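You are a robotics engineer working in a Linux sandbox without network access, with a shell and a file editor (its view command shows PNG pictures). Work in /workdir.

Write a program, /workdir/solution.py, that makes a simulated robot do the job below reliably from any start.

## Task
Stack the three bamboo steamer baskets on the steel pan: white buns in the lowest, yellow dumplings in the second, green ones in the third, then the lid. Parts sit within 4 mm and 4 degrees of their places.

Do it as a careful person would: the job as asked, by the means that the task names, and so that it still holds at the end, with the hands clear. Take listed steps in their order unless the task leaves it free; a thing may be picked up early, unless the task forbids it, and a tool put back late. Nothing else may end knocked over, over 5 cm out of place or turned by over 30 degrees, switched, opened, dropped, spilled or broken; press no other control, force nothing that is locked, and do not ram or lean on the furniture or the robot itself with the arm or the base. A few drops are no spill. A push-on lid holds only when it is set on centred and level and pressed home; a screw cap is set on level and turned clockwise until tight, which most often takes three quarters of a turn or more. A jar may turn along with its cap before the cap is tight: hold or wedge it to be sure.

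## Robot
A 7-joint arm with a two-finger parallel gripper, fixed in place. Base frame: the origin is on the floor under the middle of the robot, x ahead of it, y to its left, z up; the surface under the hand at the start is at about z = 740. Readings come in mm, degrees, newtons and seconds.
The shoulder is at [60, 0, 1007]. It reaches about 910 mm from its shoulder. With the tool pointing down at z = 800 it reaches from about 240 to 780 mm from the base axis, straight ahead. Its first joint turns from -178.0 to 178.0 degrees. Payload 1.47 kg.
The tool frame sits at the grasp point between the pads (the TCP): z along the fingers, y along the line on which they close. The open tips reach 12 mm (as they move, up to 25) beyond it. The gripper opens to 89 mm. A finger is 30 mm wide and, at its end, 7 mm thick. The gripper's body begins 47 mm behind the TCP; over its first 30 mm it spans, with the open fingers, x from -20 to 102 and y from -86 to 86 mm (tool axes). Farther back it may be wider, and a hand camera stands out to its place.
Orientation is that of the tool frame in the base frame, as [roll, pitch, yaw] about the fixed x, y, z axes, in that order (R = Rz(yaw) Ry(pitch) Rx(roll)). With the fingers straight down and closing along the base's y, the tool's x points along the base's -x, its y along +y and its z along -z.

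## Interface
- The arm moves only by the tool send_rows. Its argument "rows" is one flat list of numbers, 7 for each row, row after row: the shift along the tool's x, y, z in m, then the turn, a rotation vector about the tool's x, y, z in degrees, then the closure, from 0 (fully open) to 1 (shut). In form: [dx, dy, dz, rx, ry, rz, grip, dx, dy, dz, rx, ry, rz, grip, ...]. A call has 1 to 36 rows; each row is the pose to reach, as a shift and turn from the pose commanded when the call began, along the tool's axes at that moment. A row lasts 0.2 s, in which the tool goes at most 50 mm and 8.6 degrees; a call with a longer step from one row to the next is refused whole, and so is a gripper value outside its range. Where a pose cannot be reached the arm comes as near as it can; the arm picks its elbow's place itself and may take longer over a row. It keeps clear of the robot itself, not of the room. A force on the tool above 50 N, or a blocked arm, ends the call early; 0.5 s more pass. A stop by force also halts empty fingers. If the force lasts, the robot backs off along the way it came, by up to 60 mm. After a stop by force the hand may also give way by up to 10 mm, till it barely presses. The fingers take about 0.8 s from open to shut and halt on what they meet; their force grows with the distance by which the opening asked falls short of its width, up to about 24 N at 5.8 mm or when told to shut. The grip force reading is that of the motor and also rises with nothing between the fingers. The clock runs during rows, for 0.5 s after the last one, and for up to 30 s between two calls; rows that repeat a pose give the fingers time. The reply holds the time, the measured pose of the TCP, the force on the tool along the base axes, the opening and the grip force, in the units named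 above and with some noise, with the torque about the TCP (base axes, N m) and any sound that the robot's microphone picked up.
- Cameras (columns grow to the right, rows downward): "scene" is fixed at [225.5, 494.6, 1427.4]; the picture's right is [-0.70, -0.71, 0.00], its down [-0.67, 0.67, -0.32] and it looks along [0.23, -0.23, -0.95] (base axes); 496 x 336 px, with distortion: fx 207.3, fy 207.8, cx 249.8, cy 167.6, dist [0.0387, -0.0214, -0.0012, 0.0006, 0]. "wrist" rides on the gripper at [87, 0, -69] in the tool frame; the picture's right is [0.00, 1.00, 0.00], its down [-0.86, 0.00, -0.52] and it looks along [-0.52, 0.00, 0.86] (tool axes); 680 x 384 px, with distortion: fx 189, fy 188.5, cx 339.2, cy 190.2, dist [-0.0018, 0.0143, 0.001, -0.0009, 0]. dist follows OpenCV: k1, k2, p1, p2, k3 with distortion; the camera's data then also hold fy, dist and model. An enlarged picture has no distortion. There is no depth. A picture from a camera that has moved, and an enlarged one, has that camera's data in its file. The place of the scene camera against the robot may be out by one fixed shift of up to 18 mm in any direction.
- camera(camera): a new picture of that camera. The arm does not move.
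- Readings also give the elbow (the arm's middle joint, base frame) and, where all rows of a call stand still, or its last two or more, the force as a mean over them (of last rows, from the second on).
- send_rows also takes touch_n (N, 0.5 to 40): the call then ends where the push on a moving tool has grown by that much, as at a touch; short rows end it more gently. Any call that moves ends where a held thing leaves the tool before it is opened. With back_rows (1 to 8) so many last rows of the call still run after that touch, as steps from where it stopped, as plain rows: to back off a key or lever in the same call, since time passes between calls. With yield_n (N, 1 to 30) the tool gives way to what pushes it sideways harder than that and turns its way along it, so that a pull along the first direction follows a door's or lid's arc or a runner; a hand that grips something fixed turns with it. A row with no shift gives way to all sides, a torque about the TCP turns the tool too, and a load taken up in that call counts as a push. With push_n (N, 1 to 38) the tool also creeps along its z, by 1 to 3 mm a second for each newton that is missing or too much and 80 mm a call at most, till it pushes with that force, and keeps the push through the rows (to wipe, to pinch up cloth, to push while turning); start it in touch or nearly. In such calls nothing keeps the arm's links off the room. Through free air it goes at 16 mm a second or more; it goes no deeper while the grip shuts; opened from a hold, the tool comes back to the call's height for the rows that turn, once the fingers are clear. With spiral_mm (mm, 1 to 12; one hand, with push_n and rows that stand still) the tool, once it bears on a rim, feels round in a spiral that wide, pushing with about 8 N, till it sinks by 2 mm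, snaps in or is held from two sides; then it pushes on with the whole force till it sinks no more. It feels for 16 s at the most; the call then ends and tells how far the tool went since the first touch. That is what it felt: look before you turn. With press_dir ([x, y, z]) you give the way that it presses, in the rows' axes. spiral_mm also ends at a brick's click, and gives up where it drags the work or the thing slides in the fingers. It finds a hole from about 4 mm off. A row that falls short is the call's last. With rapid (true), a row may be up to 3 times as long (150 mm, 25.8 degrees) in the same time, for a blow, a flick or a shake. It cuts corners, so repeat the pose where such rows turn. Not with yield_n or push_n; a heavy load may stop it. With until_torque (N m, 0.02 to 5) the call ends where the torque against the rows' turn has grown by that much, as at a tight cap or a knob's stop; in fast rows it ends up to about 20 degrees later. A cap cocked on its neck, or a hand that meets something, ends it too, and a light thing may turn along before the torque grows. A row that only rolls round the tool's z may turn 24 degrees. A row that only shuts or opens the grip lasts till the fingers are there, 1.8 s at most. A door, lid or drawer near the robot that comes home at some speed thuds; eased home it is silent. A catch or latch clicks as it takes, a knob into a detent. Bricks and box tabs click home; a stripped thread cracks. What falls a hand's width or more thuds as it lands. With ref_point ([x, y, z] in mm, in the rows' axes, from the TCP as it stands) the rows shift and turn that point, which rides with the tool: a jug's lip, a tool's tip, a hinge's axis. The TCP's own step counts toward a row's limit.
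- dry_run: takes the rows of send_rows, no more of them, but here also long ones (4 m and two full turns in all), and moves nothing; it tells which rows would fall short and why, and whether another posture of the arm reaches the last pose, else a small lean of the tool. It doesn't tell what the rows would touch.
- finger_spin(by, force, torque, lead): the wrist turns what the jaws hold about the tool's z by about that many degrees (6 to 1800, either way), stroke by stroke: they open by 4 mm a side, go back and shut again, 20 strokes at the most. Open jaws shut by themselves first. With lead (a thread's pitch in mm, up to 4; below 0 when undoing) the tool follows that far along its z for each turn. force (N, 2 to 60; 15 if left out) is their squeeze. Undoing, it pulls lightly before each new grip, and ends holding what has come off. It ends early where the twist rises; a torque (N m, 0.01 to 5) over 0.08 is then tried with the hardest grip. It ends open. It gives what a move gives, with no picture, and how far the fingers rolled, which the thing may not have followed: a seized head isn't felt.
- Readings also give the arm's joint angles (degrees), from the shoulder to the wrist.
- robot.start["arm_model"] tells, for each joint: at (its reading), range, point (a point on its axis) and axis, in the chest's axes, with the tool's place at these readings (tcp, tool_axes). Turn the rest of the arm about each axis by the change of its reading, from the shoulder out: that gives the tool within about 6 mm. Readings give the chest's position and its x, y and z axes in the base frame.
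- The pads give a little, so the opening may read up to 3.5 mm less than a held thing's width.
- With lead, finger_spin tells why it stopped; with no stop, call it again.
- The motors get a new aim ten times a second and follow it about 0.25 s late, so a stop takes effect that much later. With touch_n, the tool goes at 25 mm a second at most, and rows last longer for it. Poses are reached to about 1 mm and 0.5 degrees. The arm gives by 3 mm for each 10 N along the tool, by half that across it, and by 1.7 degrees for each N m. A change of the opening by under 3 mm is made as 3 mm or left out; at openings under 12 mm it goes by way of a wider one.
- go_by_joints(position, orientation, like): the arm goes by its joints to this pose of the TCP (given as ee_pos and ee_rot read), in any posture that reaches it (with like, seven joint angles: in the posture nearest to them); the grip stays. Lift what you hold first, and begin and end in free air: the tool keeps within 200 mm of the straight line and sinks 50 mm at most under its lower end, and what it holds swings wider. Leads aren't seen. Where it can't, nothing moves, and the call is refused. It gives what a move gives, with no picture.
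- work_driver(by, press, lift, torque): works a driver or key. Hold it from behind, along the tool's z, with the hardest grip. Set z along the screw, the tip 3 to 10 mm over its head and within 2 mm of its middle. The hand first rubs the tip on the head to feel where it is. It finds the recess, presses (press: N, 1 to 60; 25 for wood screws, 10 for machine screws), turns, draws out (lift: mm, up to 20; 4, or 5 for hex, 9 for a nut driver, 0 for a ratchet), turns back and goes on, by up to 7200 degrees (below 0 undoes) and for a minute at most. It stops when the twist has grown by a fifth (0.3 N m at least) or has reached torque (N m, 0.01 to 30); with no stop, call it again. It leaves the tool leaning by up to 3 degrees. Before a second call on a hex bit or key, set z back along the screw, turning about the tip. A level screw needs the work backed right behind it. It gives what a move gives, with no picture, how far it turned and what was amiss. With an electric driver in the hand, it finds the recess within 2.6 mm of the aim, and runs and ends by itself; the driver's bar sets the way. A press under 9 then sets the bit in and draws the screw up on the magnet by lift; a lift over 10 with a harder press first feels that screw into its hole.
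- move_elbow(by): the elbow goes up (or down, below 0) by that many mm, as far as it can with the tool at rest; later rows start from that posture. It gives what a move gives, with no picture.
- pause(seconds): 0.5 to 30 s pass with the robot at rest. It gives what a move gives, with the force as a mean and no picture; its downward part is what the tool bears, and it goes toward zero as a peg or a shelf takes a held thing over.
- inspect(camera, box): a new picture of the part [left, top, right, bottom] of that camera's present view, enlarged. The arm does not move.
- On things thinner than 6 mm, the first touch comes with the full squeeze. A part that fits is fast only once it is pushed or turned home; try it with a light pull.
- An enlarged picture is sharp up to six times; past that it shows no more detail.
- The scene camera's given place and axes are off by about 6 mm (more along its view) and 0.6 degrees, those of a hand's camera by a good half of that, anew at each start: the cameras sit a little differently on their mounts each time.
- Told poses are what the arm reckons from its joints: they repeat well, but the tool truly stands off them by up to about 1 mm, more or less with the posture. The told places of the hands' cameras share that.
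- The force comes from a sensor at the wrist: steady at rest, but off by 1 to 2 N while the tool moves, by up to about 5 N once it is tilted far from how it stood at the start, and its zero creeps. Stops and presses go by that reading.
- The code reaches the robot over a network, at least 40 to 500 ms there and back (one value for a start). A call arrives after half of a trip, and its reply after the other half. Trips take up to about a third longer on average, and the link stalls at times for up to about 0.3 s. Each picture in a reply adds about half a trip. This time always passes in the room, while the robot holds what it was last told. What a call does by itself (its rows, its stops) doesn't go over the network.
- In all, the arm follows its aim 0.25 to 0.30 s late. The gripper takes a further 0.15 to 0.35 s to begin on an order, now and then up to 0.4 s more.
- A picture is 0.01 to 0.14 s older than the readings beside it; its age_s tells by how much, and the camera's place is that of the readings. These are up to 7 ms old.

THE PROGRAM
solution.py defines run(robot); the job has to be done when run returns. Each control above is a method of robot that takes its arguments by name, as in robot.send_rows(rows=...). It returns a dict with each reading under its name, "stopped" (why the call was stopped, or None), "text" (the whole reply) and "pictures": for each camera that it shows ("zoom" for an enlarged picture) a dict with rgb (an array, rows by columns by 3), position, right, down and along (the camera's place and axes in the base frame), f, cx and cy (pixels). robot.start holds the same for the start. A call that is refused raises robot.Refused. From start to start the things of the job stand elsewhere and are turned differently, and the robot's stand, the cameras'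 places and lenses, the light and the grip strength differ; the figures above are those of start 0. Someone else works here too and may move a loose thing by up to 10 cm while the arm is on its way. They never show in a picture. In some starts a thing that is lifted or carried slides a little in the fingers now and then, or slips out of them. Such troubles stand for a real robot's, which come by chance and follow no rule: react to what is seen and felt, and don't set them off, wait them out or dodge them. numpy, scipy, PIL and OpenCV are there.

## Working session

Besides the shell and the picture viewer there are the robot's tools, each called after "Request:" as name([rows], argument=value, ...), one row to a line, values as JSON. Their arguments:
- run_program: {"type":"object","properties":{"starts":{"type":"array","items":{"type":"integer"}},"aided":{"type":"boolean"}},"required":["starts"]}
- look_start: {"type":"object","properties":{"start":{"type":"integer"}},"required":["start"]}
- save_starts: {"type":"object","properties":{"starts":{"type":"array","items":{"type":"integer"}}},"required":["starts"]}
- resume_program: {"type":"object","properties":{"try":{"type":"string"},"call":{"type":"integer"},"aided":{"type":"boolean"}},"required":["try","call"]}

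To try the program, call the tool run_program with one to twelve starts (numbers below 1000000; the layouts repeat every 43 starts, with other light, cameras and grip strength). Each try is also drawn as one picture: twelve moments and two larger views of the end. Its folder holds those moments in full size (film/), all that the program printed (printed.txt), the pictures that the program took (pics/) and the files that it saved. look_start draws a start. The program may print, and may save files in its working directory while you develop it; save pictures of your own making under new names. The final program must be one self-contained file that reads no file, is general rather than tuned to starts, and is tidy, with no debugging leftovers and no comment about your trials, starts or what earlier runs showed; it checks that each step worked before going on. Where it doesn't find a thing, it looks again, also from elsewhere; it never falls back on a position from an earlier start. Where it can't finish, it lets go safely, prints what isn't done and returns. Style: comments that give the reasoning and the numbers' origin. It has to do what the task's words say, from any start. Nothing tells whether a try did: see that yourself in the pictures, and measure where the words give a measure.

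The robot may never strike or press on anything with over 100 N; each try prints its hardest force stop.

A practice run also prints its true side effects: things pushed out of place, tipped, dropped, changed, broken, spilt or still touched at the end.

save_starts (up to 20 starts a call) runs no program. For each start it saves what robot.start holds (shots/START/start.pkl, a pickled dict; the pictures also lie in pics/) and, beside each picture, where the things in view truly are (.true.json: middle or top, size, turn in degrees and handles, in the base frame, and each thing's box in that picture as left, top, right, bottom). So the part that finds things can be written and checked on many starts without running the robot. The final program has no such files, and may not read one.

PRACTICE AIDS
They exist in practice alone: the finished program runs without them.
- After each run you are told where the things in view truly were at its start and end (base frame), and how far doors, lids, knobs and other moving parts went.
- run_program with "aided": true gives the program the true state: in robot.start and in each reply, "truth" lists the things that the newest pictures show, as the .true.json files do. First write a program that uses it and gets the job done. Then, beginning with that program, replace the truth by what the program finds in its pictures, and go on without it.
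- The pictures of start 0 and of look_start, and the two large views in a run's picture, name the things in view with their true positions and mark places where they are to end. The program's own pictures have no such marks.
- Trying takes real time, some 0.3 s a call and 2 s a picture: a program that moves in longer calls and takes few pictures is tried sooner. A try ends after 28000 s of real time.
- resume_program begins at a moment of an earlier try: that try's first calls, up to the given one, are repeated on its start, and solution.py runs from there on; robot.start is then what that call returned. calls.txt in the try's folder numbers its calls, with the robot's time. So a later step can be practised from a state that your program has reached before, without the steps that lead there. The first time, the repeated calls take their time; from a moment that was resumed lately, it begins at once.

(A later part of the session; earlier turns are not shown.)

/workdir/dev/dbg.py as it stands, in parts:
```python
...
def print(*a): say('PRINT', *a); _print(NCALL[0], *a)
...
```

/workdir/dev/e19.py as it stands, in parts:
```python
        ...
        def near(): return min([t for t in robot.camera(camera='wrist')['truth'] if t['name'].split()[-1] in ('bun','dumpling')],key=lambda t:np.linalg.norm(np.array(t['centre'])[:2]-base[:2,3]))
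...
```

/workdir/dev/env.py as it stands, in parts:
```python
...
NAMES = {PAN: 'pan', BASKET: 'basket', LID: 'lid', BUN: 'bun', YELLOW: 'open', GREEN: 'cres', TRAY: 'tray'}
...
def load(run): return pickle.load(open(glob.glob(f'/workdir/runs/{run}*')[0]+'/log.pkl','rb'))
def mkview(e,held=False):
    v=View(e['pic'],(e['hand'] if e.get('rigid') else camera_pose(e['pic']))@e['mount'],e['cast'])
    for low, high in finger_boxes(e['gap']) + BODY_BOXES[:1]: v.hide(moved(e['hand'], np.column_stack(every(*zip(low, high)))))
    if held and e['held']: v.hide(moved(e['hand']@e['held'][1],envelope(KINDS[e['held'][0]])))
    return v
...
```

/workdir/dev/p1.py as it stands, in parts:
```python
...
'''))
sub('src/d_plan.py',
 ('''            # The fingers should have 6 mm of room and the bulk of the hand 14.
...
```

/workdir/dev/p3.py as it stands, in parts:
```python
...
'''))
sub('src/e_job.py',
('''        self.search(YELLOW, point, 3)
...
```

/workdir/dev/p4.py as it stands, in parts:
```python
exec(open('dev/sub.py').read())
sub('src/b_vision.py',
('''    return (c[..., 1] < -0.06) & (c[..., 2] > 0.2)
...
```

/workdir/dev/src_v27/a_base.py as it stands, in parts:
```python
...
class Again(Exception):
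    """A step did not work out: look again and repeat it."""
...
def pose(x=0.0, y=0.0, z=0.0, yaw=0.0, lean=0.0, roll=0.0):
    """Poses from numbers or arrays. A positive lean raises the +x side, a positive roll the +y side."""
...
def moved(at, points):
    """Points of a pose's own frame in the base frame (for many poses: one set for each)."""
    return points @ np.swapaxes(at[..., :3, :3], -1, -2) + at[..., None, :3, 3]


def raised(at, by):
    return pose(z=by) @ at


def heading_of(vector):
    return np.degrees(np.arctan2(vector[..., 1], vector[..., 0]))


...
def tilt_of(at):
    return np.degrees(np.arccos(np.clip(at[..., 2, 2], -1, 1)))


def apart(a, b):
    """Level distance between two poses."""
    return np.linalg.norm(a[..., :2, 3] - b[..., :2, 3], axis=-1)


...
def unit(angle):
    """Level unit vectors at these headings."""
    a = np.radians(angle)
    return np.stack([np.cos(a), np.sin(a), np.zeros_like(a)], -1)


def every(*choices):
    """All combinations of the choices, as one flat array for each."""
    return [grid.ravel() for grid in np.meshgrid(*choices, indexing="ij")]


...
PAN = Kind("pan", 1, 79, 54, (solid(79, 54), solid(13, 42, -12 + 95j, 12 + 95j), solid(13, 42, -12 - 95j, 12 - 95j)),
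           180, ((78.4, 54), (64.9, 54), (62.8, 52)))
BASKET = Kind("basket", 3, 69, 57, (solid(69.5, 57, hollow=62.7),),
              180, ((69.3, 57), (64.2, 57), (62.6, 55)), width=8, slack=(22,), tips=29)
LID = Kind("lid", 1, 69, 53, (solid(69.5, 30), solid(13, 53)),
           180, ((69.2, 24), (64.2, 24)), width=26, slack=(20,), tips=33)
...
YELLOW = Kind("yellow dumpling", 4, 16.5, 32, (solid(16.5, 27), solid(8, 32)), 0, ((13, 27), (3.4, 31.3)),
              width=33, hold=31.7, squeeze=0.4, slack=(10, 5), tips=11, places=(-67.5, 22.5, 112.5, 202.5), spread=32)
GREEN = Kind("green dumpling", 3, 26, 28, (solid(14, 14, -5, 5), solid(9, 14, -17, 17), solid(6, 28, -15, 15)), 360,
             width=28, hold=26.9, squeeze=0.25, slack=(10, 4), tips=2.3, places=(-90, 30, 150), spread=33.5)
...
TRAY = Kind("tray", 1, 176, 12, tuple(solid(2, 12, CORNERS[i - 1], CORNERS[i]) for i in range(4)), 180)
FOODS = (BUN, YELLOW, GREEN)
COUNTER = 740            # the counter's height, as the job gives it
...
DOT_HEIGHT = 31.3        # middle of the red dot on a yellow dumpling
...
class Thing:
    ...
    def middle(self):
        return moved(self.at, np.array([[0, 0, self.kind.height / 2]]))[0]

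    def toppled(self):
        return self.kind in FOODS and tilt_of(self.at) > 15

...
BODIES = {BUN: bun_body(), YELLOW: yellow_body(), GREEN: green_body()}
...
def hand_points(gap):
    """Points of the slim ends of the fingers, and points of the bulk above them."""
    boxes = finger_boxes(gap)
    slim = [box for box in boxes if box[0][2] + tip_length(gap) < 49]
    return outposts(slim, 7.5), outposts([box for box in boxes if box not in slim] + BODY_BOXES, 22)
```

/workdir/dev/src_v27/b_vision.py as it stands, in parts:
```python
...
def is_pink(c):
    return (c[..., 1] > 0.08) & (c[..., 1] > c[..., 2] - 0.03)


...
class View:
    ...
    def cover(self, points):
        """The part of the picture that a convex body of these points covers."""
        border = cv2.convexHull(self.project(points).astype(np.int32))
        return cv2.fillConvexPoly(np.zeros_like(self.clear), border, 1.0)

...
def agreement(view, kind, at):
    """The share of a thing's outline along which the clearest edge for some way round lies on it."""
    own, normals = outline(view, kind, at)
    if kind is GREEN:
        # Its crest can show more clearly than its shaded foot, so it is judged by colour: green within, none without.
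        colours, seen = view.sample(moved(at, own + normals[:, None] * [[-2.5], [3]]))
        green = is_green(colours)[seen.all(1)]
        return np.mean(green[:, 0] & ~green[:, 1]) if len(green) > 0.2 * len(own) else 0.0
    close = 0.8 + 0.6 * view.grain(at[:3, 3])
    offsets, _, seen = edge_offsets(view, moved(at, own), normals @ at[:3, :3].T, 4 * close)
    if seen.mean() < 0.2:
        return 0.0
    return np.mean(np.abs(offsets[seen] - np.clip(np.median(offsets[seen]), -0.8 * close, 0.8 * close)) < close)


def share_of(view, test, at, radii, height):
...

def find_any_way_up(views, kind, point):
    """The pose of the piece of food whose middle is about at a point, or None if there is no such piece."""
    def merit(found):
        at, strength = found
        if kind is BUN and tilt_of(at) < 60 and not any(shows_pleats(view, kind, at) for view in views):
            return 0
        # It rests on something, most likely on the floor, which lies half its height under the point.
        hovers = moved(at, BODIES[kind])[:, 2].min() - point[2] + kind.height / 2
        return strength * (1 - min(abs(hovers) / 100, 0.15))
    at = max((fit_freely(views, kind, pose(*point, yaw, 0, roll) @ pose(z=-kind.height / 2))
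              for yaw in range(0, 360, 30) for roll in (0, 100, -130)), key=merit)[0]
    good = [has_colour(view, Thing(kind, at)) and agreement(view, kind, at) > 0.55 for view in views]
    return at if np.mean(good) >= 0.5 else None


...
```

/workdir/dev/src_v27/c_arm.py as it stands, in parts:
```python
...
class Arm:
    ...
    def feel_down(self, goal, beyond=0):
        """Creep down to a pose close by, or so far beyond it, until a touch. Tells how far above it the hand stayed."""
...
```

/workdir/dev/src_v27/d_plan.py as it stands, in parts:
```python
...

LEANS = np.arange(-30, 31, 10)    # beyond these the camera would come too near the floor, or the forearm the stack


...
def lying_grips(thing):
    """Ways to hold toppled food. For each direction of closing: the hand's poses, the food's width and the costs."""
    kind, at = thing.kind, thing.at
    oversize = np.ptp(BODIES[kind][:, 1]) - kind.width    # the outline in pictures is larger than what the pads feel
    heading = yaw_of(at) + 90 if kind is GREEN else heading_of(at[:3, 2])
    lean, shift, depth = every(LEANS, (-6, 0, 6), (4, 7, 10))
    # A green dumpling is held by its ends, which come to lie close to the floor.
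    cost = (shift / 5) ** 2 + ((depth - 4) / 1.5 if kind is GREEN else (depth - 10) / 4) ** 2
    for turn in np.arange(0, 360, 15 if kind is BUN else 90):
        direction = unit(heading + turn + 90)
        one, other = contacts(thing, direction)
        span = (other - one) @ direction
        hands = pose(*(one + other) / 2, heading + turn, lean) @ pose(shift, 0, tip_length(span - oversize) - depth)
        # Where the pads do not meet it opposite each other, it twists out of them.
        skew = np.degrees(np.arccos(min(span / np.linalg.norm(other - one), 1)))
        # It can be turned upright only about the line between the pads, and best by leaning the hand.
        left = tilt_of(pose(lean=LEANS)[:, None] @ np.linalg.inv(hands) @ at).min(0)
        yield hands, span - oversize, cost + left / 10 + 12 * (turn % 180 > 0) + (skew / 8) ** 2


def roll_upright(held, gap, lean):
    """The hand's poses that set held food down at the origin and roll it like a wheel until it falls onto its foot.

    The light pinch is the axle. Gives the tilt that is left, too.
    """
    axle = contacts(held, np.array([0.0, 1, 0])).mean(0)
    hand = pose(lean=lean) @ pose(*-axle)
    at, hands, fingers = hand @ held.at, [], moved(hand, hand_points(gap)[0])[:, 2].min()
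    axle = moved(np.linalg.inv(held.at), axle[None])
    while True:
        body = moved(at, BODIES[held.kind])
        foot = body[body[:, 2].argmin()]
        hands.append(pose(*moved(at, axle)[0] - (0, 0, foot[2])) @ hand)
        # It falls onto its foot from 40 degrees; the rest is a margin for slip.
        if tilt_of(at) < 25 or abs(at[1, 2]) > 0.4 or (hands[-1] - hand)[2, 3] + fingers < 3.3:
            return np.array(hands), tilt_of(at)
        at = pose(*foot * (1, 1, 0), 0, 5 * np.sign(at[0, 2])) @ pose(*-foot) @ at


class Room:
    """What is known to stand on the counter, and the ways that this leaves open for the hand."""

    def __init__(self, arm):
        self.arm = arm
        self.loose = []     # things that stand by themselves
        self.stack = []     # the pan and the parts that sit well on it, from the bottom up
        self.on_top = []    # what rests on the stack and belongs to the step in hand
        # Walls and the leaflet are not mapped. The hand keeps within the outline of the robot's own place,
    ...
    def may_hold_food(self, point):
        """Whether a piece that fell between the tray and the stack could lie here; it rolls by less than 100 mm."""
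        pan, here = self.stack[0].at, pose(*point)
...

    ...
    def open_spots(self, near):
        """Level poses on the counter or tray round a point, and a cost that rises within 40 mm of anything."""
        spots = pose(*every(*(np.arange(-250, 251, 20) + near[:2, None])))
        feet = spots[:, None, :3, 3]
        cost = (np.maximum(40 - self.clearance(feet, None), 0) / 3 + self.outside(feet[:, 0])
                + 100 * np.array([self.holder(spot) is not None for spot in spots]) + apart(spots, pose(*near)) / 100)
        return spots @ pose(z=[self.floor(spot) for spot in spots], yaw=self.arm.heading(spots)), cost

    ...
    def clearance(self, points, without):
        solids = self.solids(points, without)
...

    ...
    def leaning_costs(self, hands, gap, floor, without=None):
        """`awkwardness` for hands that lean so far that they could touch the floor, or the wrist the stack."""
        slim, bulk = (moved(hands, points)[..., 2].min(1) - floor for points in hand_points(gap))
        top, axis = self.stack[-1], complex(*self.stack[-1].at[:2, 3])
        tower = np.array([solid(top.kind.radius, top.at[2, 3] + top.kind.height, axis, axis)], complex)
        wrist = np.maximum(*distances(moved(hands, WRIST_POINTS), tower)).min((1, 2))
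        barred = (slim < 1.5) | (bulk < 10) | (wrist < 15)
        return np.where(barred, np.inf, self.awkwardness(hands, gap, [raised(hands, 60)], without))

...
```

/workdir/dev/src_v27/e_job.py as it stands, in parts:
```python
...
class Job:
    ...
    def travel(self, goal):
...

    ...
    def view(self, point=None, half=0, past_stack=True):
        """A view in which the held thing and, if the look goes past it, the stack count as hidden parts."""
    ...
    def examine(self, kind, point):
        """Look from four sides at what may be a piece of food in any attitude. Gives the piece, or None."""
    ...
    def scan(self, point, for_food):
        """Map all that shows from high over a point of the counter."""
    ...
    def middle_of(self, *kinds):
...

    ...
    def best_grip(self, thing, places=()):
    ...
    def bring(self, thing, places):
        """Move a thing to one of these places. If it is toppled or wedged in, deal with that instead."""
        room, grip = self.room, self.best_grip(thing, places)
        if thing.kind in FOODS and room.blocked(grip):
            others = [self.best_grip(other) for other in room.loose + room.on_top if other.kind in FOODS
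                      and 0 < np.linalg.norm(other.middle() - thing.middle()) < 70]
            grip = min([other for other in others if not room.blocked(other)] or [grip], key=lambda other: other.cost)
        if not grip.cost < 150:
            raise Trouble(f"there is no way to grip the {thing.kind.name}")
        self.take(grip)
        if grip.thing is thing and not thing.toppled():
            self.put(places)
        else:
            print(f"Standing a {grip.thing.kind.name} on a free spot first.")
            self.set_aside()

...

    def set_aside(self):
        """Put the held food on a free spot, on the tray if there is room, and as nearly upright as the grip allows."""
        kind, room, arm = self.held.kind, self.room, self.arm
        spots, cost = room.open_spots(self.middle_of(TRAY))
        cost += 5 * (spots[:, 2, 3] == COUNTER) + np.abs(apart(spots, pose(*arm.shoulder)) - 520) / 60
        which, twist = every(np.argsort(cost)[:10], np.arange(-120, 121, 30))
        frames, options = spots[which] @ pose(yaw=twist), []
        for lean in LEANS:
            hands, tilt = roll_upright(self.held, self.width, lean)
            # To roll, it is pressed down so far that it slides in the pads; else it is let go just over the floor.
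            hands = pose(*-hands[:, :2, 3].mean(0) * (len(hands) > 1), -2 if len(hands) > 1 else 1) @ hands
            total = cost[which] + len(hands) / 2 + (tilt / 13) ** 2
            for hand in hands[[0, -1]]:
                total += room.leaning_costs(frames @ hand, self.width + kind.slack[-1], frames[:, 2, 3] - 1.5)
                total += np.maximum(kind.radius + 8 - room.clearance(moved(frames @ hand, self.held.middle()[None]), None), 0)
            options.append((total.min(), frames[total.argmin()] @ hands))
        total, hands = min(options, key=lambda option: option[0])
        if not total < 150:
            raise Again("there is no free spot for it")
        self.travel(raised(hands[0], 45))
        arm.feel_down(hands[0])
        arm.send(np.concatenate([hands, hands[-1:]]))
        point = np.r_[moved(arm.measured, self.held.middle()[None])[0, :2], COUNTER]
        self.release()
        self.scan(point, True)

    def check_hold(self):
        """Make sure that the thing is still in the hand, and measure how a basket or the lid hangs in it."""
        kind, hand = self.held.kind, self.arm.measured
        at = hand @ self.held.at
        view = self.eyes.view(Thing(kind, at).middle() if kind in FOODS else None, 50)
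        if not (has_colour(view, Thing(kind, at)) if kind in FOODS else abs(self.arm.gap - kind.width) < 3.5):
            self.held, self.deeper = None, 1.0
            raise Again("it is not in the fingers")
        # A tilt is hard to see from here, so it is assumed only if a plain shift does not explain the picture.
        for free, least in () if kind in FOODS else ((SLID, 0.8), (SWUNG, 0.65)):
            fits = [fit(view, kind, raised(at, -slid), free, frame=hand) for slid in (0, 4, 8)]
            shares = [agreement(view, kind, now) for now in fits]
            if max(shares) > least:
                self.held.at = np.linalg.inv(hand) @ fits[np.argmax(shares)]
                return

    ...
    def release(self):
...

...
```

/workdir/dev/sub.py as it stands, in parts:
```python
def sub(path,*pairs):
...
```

Request:
resume_program(try="059_start19", call=190, aided=true)

```text
start 19: the program ran to its end; ended at 384 s after 42 calls; force stops 0; side effects: ds bun0 is still touched; picture: runs/060_start19/film.png
truly, at the start (base frame, mm): steel steamer pan middle [454.0, 419.0, 767.0], turned -7.0 degrees; bamboo basket middle [442.0, 164.0, 768.0], turned -39.0 degrees; pork bun middle [227.0, 675.0, 759.0], turned -39.0 degrees; pork bun middle [336.0, 616.0, 759.0], turned -27.0 degrees; pork bun middle [261.0, 608.0, 759.0], turned -15.0 degrees; bamboo basket middle [582.0, 282.0, 768.0], turned -25.0 degrees; open dumpling middle [189.0, 605.0, 760.0], turned -39.0 degrees; open dumpling middle [298.0, 546.0, 760.0], turned -27.0 degrees; open dumpling middle [156.0, 549.0, 760.0], turned -15.0 degrees; open dumpling middle [225.0, 543.0, 760.0], turned -3.0 degrees; bamboo basket middle [606.0, 40.0, 768.0], turned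 29.0 degrees; crescent dumpling middle [255.0, 482.0, 758.0], turned -39.0 degrees; crescent dumpling middle [139.0, 479.0, 758.0], turned -27.0 degrees; crescent dumpling middle [212.0, 435.0, 758.0], turned -15.0 degrees; woven steamer lid middle [308.0, 310.0, 766.0], turned 138.0 degrees; blue dim sum tray middle [231.0, 553.0, 746.0], turned -29.0 degrees
truly, at the end (base frame, mm): steel steamer pan middle [454.0, 419.0, 767.0], turned -7.0 degrees; bamboo basket middle [442.0, 164.0, 768.0], turned -39.0 degrees; pork bun middle [349.0, 423.0, 758.0], turned -62.0 degrees; pork bun middle [336.0, 620.0, 759.0], turned -24.0 degrees; pork bun middle [261.0, 608.0, 759.0], turned -15.0 degrees; bamboo basket middle [453.0, 418.0, 814.0], turned -6.0 degrees; open dumpling middle [189.0, 605.0, 760.0], turned -39.0 degrees; open dumpling middle [297.0, 544.0, 760.0], turned -29.0 degrees; open dumpling middle [156.0, 549.0, 760.0], turned -15.0 degrees; open dumpling middle [225.0, 543.0, 760.0], turned -3.0 degrees; bamboo basket middle [606.0, 40.0, 768.0], turned 29.0 degrees; crescent dumpling middle [255.0, 482.0, 758.0], turned -39.0 degrees; crescent dumpling middle [139.0, 479.0, 758.0], turned -27.0 degrees; crescent dumpling middle [212.0, 435.0, 758.0], turned -15.0 degrees; woven steamer lid middle [308.0, 310.0, 766.0], turned 138.0 degrees; blue dim sum tray middle [231.0, 553.0, 746.0], turned -29.0 degrees
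[338.2 423.8 773.8 178.1 -19.9  -0.2]
start [338.2 423.8 773.8] [0.9, -0.4, 0.0] 41.5 [([348.0, 423.0, 759.0], 116, [724.0, 794.0])]
(0, 0) [338.2 423.8 773.8] [0.9, -0.4, 0.0] 41.5 [([348.0, 423.0, 759.0], 116, [724.0, 794.0])]
(0, -5) [333.  424.  773.7] [0.9, -0.5, -0.6] 41.5 [([343.0, 423.0, 759.0], 118, [724.0, 794.0])]
(0, -10) [327.4 424.  773.5] [0.9, -0.6, -0.5] 41.5 [([337.0, 424.0, 758.0], 120, [723.0, 793.0])]
(0, -15) [323.2 423.  774.1] [0.8, -0.4, -0.5] 41.5 [([333.0, 423.0, 759.0], 120, [724.0, 794.0])]
(0, -20) [318.5 423.6 773.6] [1.1, -0.5, -0.5] 41.5 [([328.0, 423.0, 759.0], 120, [724.0, 794.0])]
(0, -10) [328.  424.  773.2] [0.8, -0.6, -0.3] 41.5 [([338.0, 424.0, 758.0], 120, [723.0, 793.0])]
(0, 0) [338.4 423.8 773.7] [0.5, -0.4, -0.4] 41.5 [([348.0, 424.0, 759.0], 120, [724.0, 794.0])]
(-2, 0) [338.3 424.2 772. ] [0.6, -0.4, 0.7] 41.5 [([348.0, 424.0, 757.0], 125, [723.0, 792.0])]
(-2, -5) [332.7 422.9 771.8] [1.0, -0.4, -0.1] 41.5 [([343.0, 423.0, 757.0], 125, [723.0, 792.0])]
(-2, -10) [328.4 423.6 771.7] [0.7, -0.6, -0.3] 41.5 [([339.0, 423.0, 757.0], 125, [723.0, 792.0])]
(-2, -15) [323.  423.6 771.4] [1.1, -0.6, -0.4] 41.5 [([334.0, 423.0, 757.0], 125, [723.0, 792.0])]
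(-2, -20) [318.7 423.9 772.3] [1.0, -0.7, -0.3] 41.5 [([330.0, 424.0, 758.0], 125, [724.0, 793.0])]
(-2, -10) [328.1 424.4 772. ] [0.9, -0.6, -0.3] 41.5 [([339.0, 424.0, 758.0], 125, [723.0, 792.0])]
(-2, 0) [338.2 423.3 771.5] [0.8, -0.4, -0.5] 41.5 [([349.0, 423.0, 758.0], 125, [723.0, 792.0])]
(-4, 0) [337.9 424.3 770.1] [0.6, -0.6, 0.4] 41.5 [([349.0, 424.0, 757.0], 125, [723.0, 792.0])]
(-4, -5) [333.7 423.2 769.8] [1.0, -0.6, -0.2] 41.5 [([345.0, 423.0, 757.0], 125, [723.0, 792.0])]
(-4, -10) [327.7 424.4 769.5] [1.1, -0.4, -0.6] 41.5 [([339.0, 424.0, 757.0], 125, [723.0, 792.0])]
(-4, -15) [323.2 423.8 769.9] [1.0, -0.3, -0.5] 41.5 [([335.0, 423.0, 757.0], 125, [723.0, 792.0])]
(-4, -20) [318.  424.1 769.3] [0.9, -0.6, -0.4] 41.5 [([329.0, 423.0, 757.0], 125, [723.0, 792.0])]
(-4, -10) [328.5 424.  770.2] [1.2, -0.3, -0.7] 41.5 [([340.0, 423.0, 758.0], 126, [724.0, 793.0])]
(-4, 0) [338.1 423.  770.1] [1.1, -0.7, -0.6] 41.5 [([349.0, 423.0, 758.0], 125, [723.0, 793.0])]
```

```bash
cd /workdir; python3 - <<'E'
exec(open('dev/sub.py').read())
s=open('src/d_plan.py').read()
a=s.index('def roll_upright'); b=s.index('class Room:')
s=s[:a]+s[b:]
open('src/d_plan.py','w').write(s)
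sub('src/d_plan.py',
('''LEANS = np.arange(-30, 31, 10)    # beyond these the camera would come too near the floor, or the forearm the stack
''','''# Toppled food is turned by gripping it at one of these leans and setting it down at another. Beyond them
# the camera would touch the floor, or the forearm come down to the stack.
LEANS = np.array([-35, -30, -20, -10, 0, 10, 20, 30, 40])
'''),
('''        # It can be turned upright only about the line between the pads, and best by leaning the hand.
''','''        # It can be turned only about the line between the pads: how much of its tilt would be left at best?
'''),
('''cost + left / 10 + 12 *''','''cost + left / 4 + 12 *'''),
('''        spots = pose(*every(*(np.arange(-250, 251, 20) + near[:2, None])))
''','''        spots = pose(*every(*(np.arange(-400, 401, 20) + near[:2, None])))
'''),
('''        slim, bulk = (moved(hands, points)[..., 2].min(1) - floor for points in hand_points(gap))
''','''        slim, bulk = (moved(hands, points) for points in hand_points(gap))
'''),
('''        barred = (slim < 1.5) | (bulk < 10) | (wrist < 15)
''','''        barred = ((slim[..., 2].min(1) < floor + 1.5) | (bulk[..., 2].min(1) < floor + 8)
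                  | (self.clearance(bulk, without) < 2) | (wrist < 15))
'''))
s=open('src/e_job.py').read()
a=s.index('    def set_aside(self):'); b=s.index('    def check_hold(self):')
s=s[:a]+'''    def free_spots(self):
        """Frames on open ground, and a cost that tells how freely the hand can lean either way along their x axes."""
        room = self.room
        spots, cost = room.open_spots(self.middle_of(TRAY))
        tall = [thing.at for thing in room.loose + room.stack if thing.kind in (PAN, BASKET, LID)]
        cost += (np.maximum(180 - np.min([apart(spots, at) for at in tall], 0), 0) / 10
                 + np.abs(apart(spots, pose(*self.arm.shoulder)) - 520) / 60
                 + 100 * np.array([not room.may_hold_food(spot[:3, 3]) for spot in spots])
                 # The counter's edge is not mapped, so the tray is preferred.
                 + 5 * (spots[:, 2, 3] == COUNTER))
        which, twist = every(np.argsort(cost)[:24], np.arange(-120, 121, 30))
        frames, cost = spots[which] @ pose(yaw=twist), cost[which]
        for lean in (-30, 30):
            cost += np.minimum(room.leaning_costs(frames @ pose(z=16, lean=lean) @ pose(z=18), 54, frames[:, 2, 3]), 20)
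        return frames, cost

    def set_aside(self):
        """Put the held food on a free spot, as nearly upright as the grip allows."""
        gap, (frames, cost), options = self.width + self.held.kind.slack[-1], self.free_spots(), []
        for lean in LEANS:
            turned = Thing(self.held.kind, pose(lean=lean) @ self.held.at)
            foot = moved(turned.at, BODIES[turned.kind])[:, 2].min()
            # It is let go just over the floor, or from as much higher as the fingertips need.
            drop = max(1, foot - moved(pose(lean=lean), hand_points(gap)[0])[:, 2].min() + 2.5)
            hands = frames @ pose(*-turned.middle()[:2], drop - foot, 0, lean)
            total = cost + self.room.leaning_costs(hands, gap, frames[:, 2, 3]) + tilt_of(turned.at) / 2 + drop / 2
            options.append((total.min(), hands[total.argmin()]))
        total, hand = min(options, key=lambda option: option[0])
        if not total < 200:
            raise Again("there is no free spot for it")
        self.travel(raised(hand, 45))
        self.arm.feel_down(hand)
        self.release()
        self.scan(np.r_[hand[:2, 3], COUNTER], True)

'''+s[b:]
open('src/e_job.py','w').write(s)
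sub('src/e_job.py',
('''        room, grip = self.room, self.best_grip(thing, places)
''','''        room = self.room
        if thing.kind is GREEN and self.deeper and not thing.toppled():
            # One has been dropped, and from above the edge of its foot can pass for its crest.
            closer = self.examine(GREEN, thing.middle())
            thing.at = closer.at if closer and closer.toppled() else thing.at
        grip = self.best_grip(thing, places)
'''))
sub('src/b_vision.py',
('''def find_any_way_up(views, kind, point):
''','''def pink_miss(view, at):
    """The share of a yellow dumpling's picture that is pink where its open top is not, or the other way round."""
    radius, height = YELLOW.rings[0]
    top = view.cover(moved(at, np.vstack([radius * unit(np.arange(0, 360, 20)) + (0, 0, height), (0, 0, DOT_HEIGHT)])))
    top *= (np.linalg.inv(at) @ view.camera)[2, 3] > height
    whole = view.cover(moved(at, BODIES[YELLOW])) * view.clear > 0
    return (np.abs(top[whole] - is_pink(view.colours[whole]))).sum() / max(whole.sum(), 1)


def find_any_way_up(views, kind, point):
'''),
('''            return 0
        # It rests''','''            return 0
        if kind is YELLOW:
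            strength *= 1 - np.mean([pink_miss(view, at) for view in views])
        # It rests'''))
E
cat > dev/t43.py <<'E'
exec(open('dev/env.py').read())
for run in sys.argv[1:]:
  L=load(run); groups=[]
  for i,e in enumerate(L):
    if 'examine' in e['who']:
        if groups and groups[-1][-1][0]==i-1 and len(groups[-1])<4: groups[-1].append((i,e))
        else: groups.append([(i,e)])
  for g in groups:
    E=[e for _,e in g]; p=E[0]['args'][0]; T=[t for e in E for t in e['truth'] if t['name'].split()[-1] in('bun','dumpling')]
    t=min(T,key=lambda t:np.linalg.norm(p-t['centre'])); kind=[k for k in FOODS if NAMES[k] in t['name']][0]
    if kind is not YELLOW: continue
    views=[mkview(e) for e in E]
    at=find_any_way_up(views,kind,p); flip=at@pose(z=30,lean=180)
    print(run,E[-1]['call'],t['tilt'],t['yaw'],'fit %.0f heading %.0f'%(tilt_of(at),heading_of(at[:3,2])),np.array([pink_miss(v,at) for v in views])*100,np.array([pink_miss(v,flip) for v in views])*100)
E
python3 dev/t43.py 059_start49 059_start31 059_start23 059_start50; python3 dev/t30.py | grep yellow | cut -c1-120
```

```text
059_start49 255 90 -59.0 fit 90 heading -148 [0.  8.8 7.3 0. ] [10.8  9.4  6.8 13.6]
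059_start49 279 90 -113.0 fit 87 heading 157 [9.1 9.9 0.  0. ] [11.7 11.5  8.8  8.7]
059_start49 305 159 -50.0 fit 158 heading -116 [0. 0. 0. 0.] [49.1 37.7 39.5 55.1]
059_start49 332 90 -84.0 fit 92 heading -174 [1.3 5.5 0.  0.6] [ 4.3 15.1  5.9 16.1]
059_start49 359 90 158.0 fit 93 heading 67 [0. 0. 0. 5.] [ 1.8 12.4 12.2 11.7]
059_start49 385 90 156.0 fit 91 heading 66 [9.3 0.  0.1 8.2] [10.  11.2 11.1 10.5]
059_start49 411 90 159.0 fit 94 heading 69 [0.  0.  0.  5.5] [ 1.8 12.7 12.8 10.7]
059_start49 437 90 156.0 fit 91 heading 66 [9.3 0.1 0.1 8.4] [10.1 11.1 10.8 10.6]
059_start49 463 90 156.0 fit 89 heading 66 [10.   0.1  0.   8.6] [10.3 10.5 10.4 10.9]
059_start49 489 90 158.0 fit 93 heading 68 [0.  0.1 0.  5.5] [ 1.9 12.6 12.  11.4]
059_start49 522 90 156.0 fit 91 heading 66 [8.7 0.  0.  8.5] [10.2 11.2 11.  10.6]
059_start49 556 90 158.0 fit 94 heading 68 [0.  0.1 0.1 5. ] [ 1.1 13.2 12.7 10.4]
059_start49 589 90 156.0 fit 91 heading 66 [9.2 0.1 0.1 8.4] [ 9.7 11.2 10.8 10.5]
059_start49 615 90 158.0 fit 93 heading 68 [0.  0.2 0.1 7.3] [ 2.1 12.3 12.   9.6]
059_start31 228 90 -55.0 fit 94 heading -145 [0.  7.  5.5 0. ] [12.3  9.1  5.  15.8]
059_start31 252 90 -11.0 fit 91 heading -101 [0.  7.6 7.7 0. ] [12.4  8.7  8.7 12.4]
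059_start23 355 90 -52.0 fit 91 heading -142 [0.  8.1 7.4 0. ] [12.4  8.   7.8 13.3]
059_start50 258 90 173.0 fit 91 heading -97 [0.  6.2 6.4 0.2] [ 8.3  7.1  9.9 11.2]
yellow 90 where 2 patches 2 off [3.5 0.5 0. ] upright 0 fit 91 [-0.3  0.8  0.6] ag [100.   93.1  81.9] 1.6s false [False
yellow 90 where 2 patches 3 off [ 6.5 -5.5  0. ] upright 0 fit 91 [-0.   0.5  2.1] ag [88.5 91.7 95.5] 1.5s false [False
yellow 90 where 1 patches 2 off [-0.5 -0.5  0. ] upright 0 fit 92 [-0.2  0.   1.2] ag [88.9 97.2 88.9] 1.4s false [False
yellow 90 where 2 patches 2 off [-0.5  1.5  0. ] upright 0 fit 93 [0.3 0.3 1.6] ag [90.9 91.7 89.6] 1.3s false [False, F
yellow 90 where 0 patches 5 off [-1.5 -1.5  0. ] upright 0
```

```bash
cd /workdir && ls && ls dev src && wc -l src/* && cat dev/mk.sh && cat dev/e25.py
```

```text
dev
pics
runs
shots
solution.py
src
start0
dev:
A.pkl
B.pkl
M.pkl
common.py
conv.py
dbg.py
e1.py
e10.py
e11.py
e12.py
e13.py
e14.py
e15.py
e16.py
e17.py
e18.py
e19.py
e2.py
e20.py
e21.py
e22.py
e23.py
e24.py
e25.py
e26.py
e27.py
e3.py
e4.py
e5.py
e6.py
e7.py
e8.py
e9.py
env.py
grips.sh
lay.py
lay2.py
leaf.png
lib0.py
lib1.py
m0.png
m1.png
m2.png
m3.png
mk.sh
mkbuns.py
mont.py
mz.py
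p1.py
p2.py
p3.py
p4.py
rect.py
rect2.py
show.py
src_v21
src_v22
src_v23
src_v24
src_v25
src_v26
src_v27
sub.py
sum.sh
surv.py
t1.py
t10.py
t11.py
t12.py
t13.py
t14.py
t15.py
t16.py
t17.py
t18.py
t19.py
t2.py
t20.py
t21.py
t22.py
t23.py
t24.py
t25.py
t26.py
t27.py
t28.py
t29.py
t3.py
t30.py
t31.py
t32.py
t4.py
t40.py
t41.py
t42.py
t43.py
t5.py
t6.py
t7.py
t8.py
t9.py
tr.sh
v1.py
v2.py
v3.py
v4.py
v5.py
z.png
z2.png

src:
a_base.py
b_vision.py
c_arm.py
d_plan.py
e_job.py
  252 src/a_base.py
  428 src/b_vision.py
  187 src/c_arm.py
  230 src/d_plan.py
  603 src/e_job.py
 1700 total
#!/bin/sh
cd /workdir; cat src/a_base.py src/b_vision.py src/c_arm.py src/d_plan.py src/e_job.py > solution.py
[ "$1" = final ] || cat dev/dbg.py >> solution.py
python3 -c "import ast;ast.parse(open('solution.py').read())" && wc -l solution.py

# experiment: the first put of each kind of food drops it tilted over a chosen place
_put = Job.put; DROPPED = []
def put(s, places):
    kind = s.held.kind
    if kind not in FOODS or DROPPED.count(kind) >= 1 or len(s.room.on_top) != WHEN(s, kind): return _put(s, places)
    DROPPED.append(kind); arm = s.arm
    rng = np.random.default_rng(int(abs(s.robot.start['ee_pos'][0]) * 10) + FOODS.index(kind))
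    where = rng.integers(3)
    if where == 2: spot = s.rim() + 15 * unit(rng.uniform(0, 360)); up = 35
    elif where == 0: spot = s.origin[:3, 3] * (1, 1, 0) + (0, 0, 744); up = 75
    else:
        spots, cost = s.room.open_spots(s.room.stack[0].at[:3, 3] / 2 + s.middle_of(TRAY) / 2); cost += 100 * (spots[:, 2, 3] > COUNTER)
        spot = spots[cost.argmin(), :3, 3]; up = 75
    lean, roll = (rng.uniform(45, 65), 0) if kind is not GREEN else (rng.uniform(0, 20), rng.choice([-1, 1]) * rng.uniform(42, 50))
    lean += numbers(s.origin)[4] * (kind is not GREEN)
    h = pose(yaw=arm.heading(pose(*spot)) + rng.uniform(-20, 20), lean=min(lean, 58), roll=roll); h[:3, 3] = spot + (0, 0, up + 10 * (kind is GREEN)) - h[:3, :3] @ s.held.at[:3, 3]
    say('DROP', kind.name, ('tray', 'counter', 'basket')[where], spot)
    s.travel(h); s.held = None; arm.grip(70); arm.rise(30)
    raise Again('dropped on purpose')
def WHEN(s, kind): return (int(abs(s.robot.start['ee_pos'][1]) * 10) + FOODS.index(kind)) % 3
Job.put = put
```

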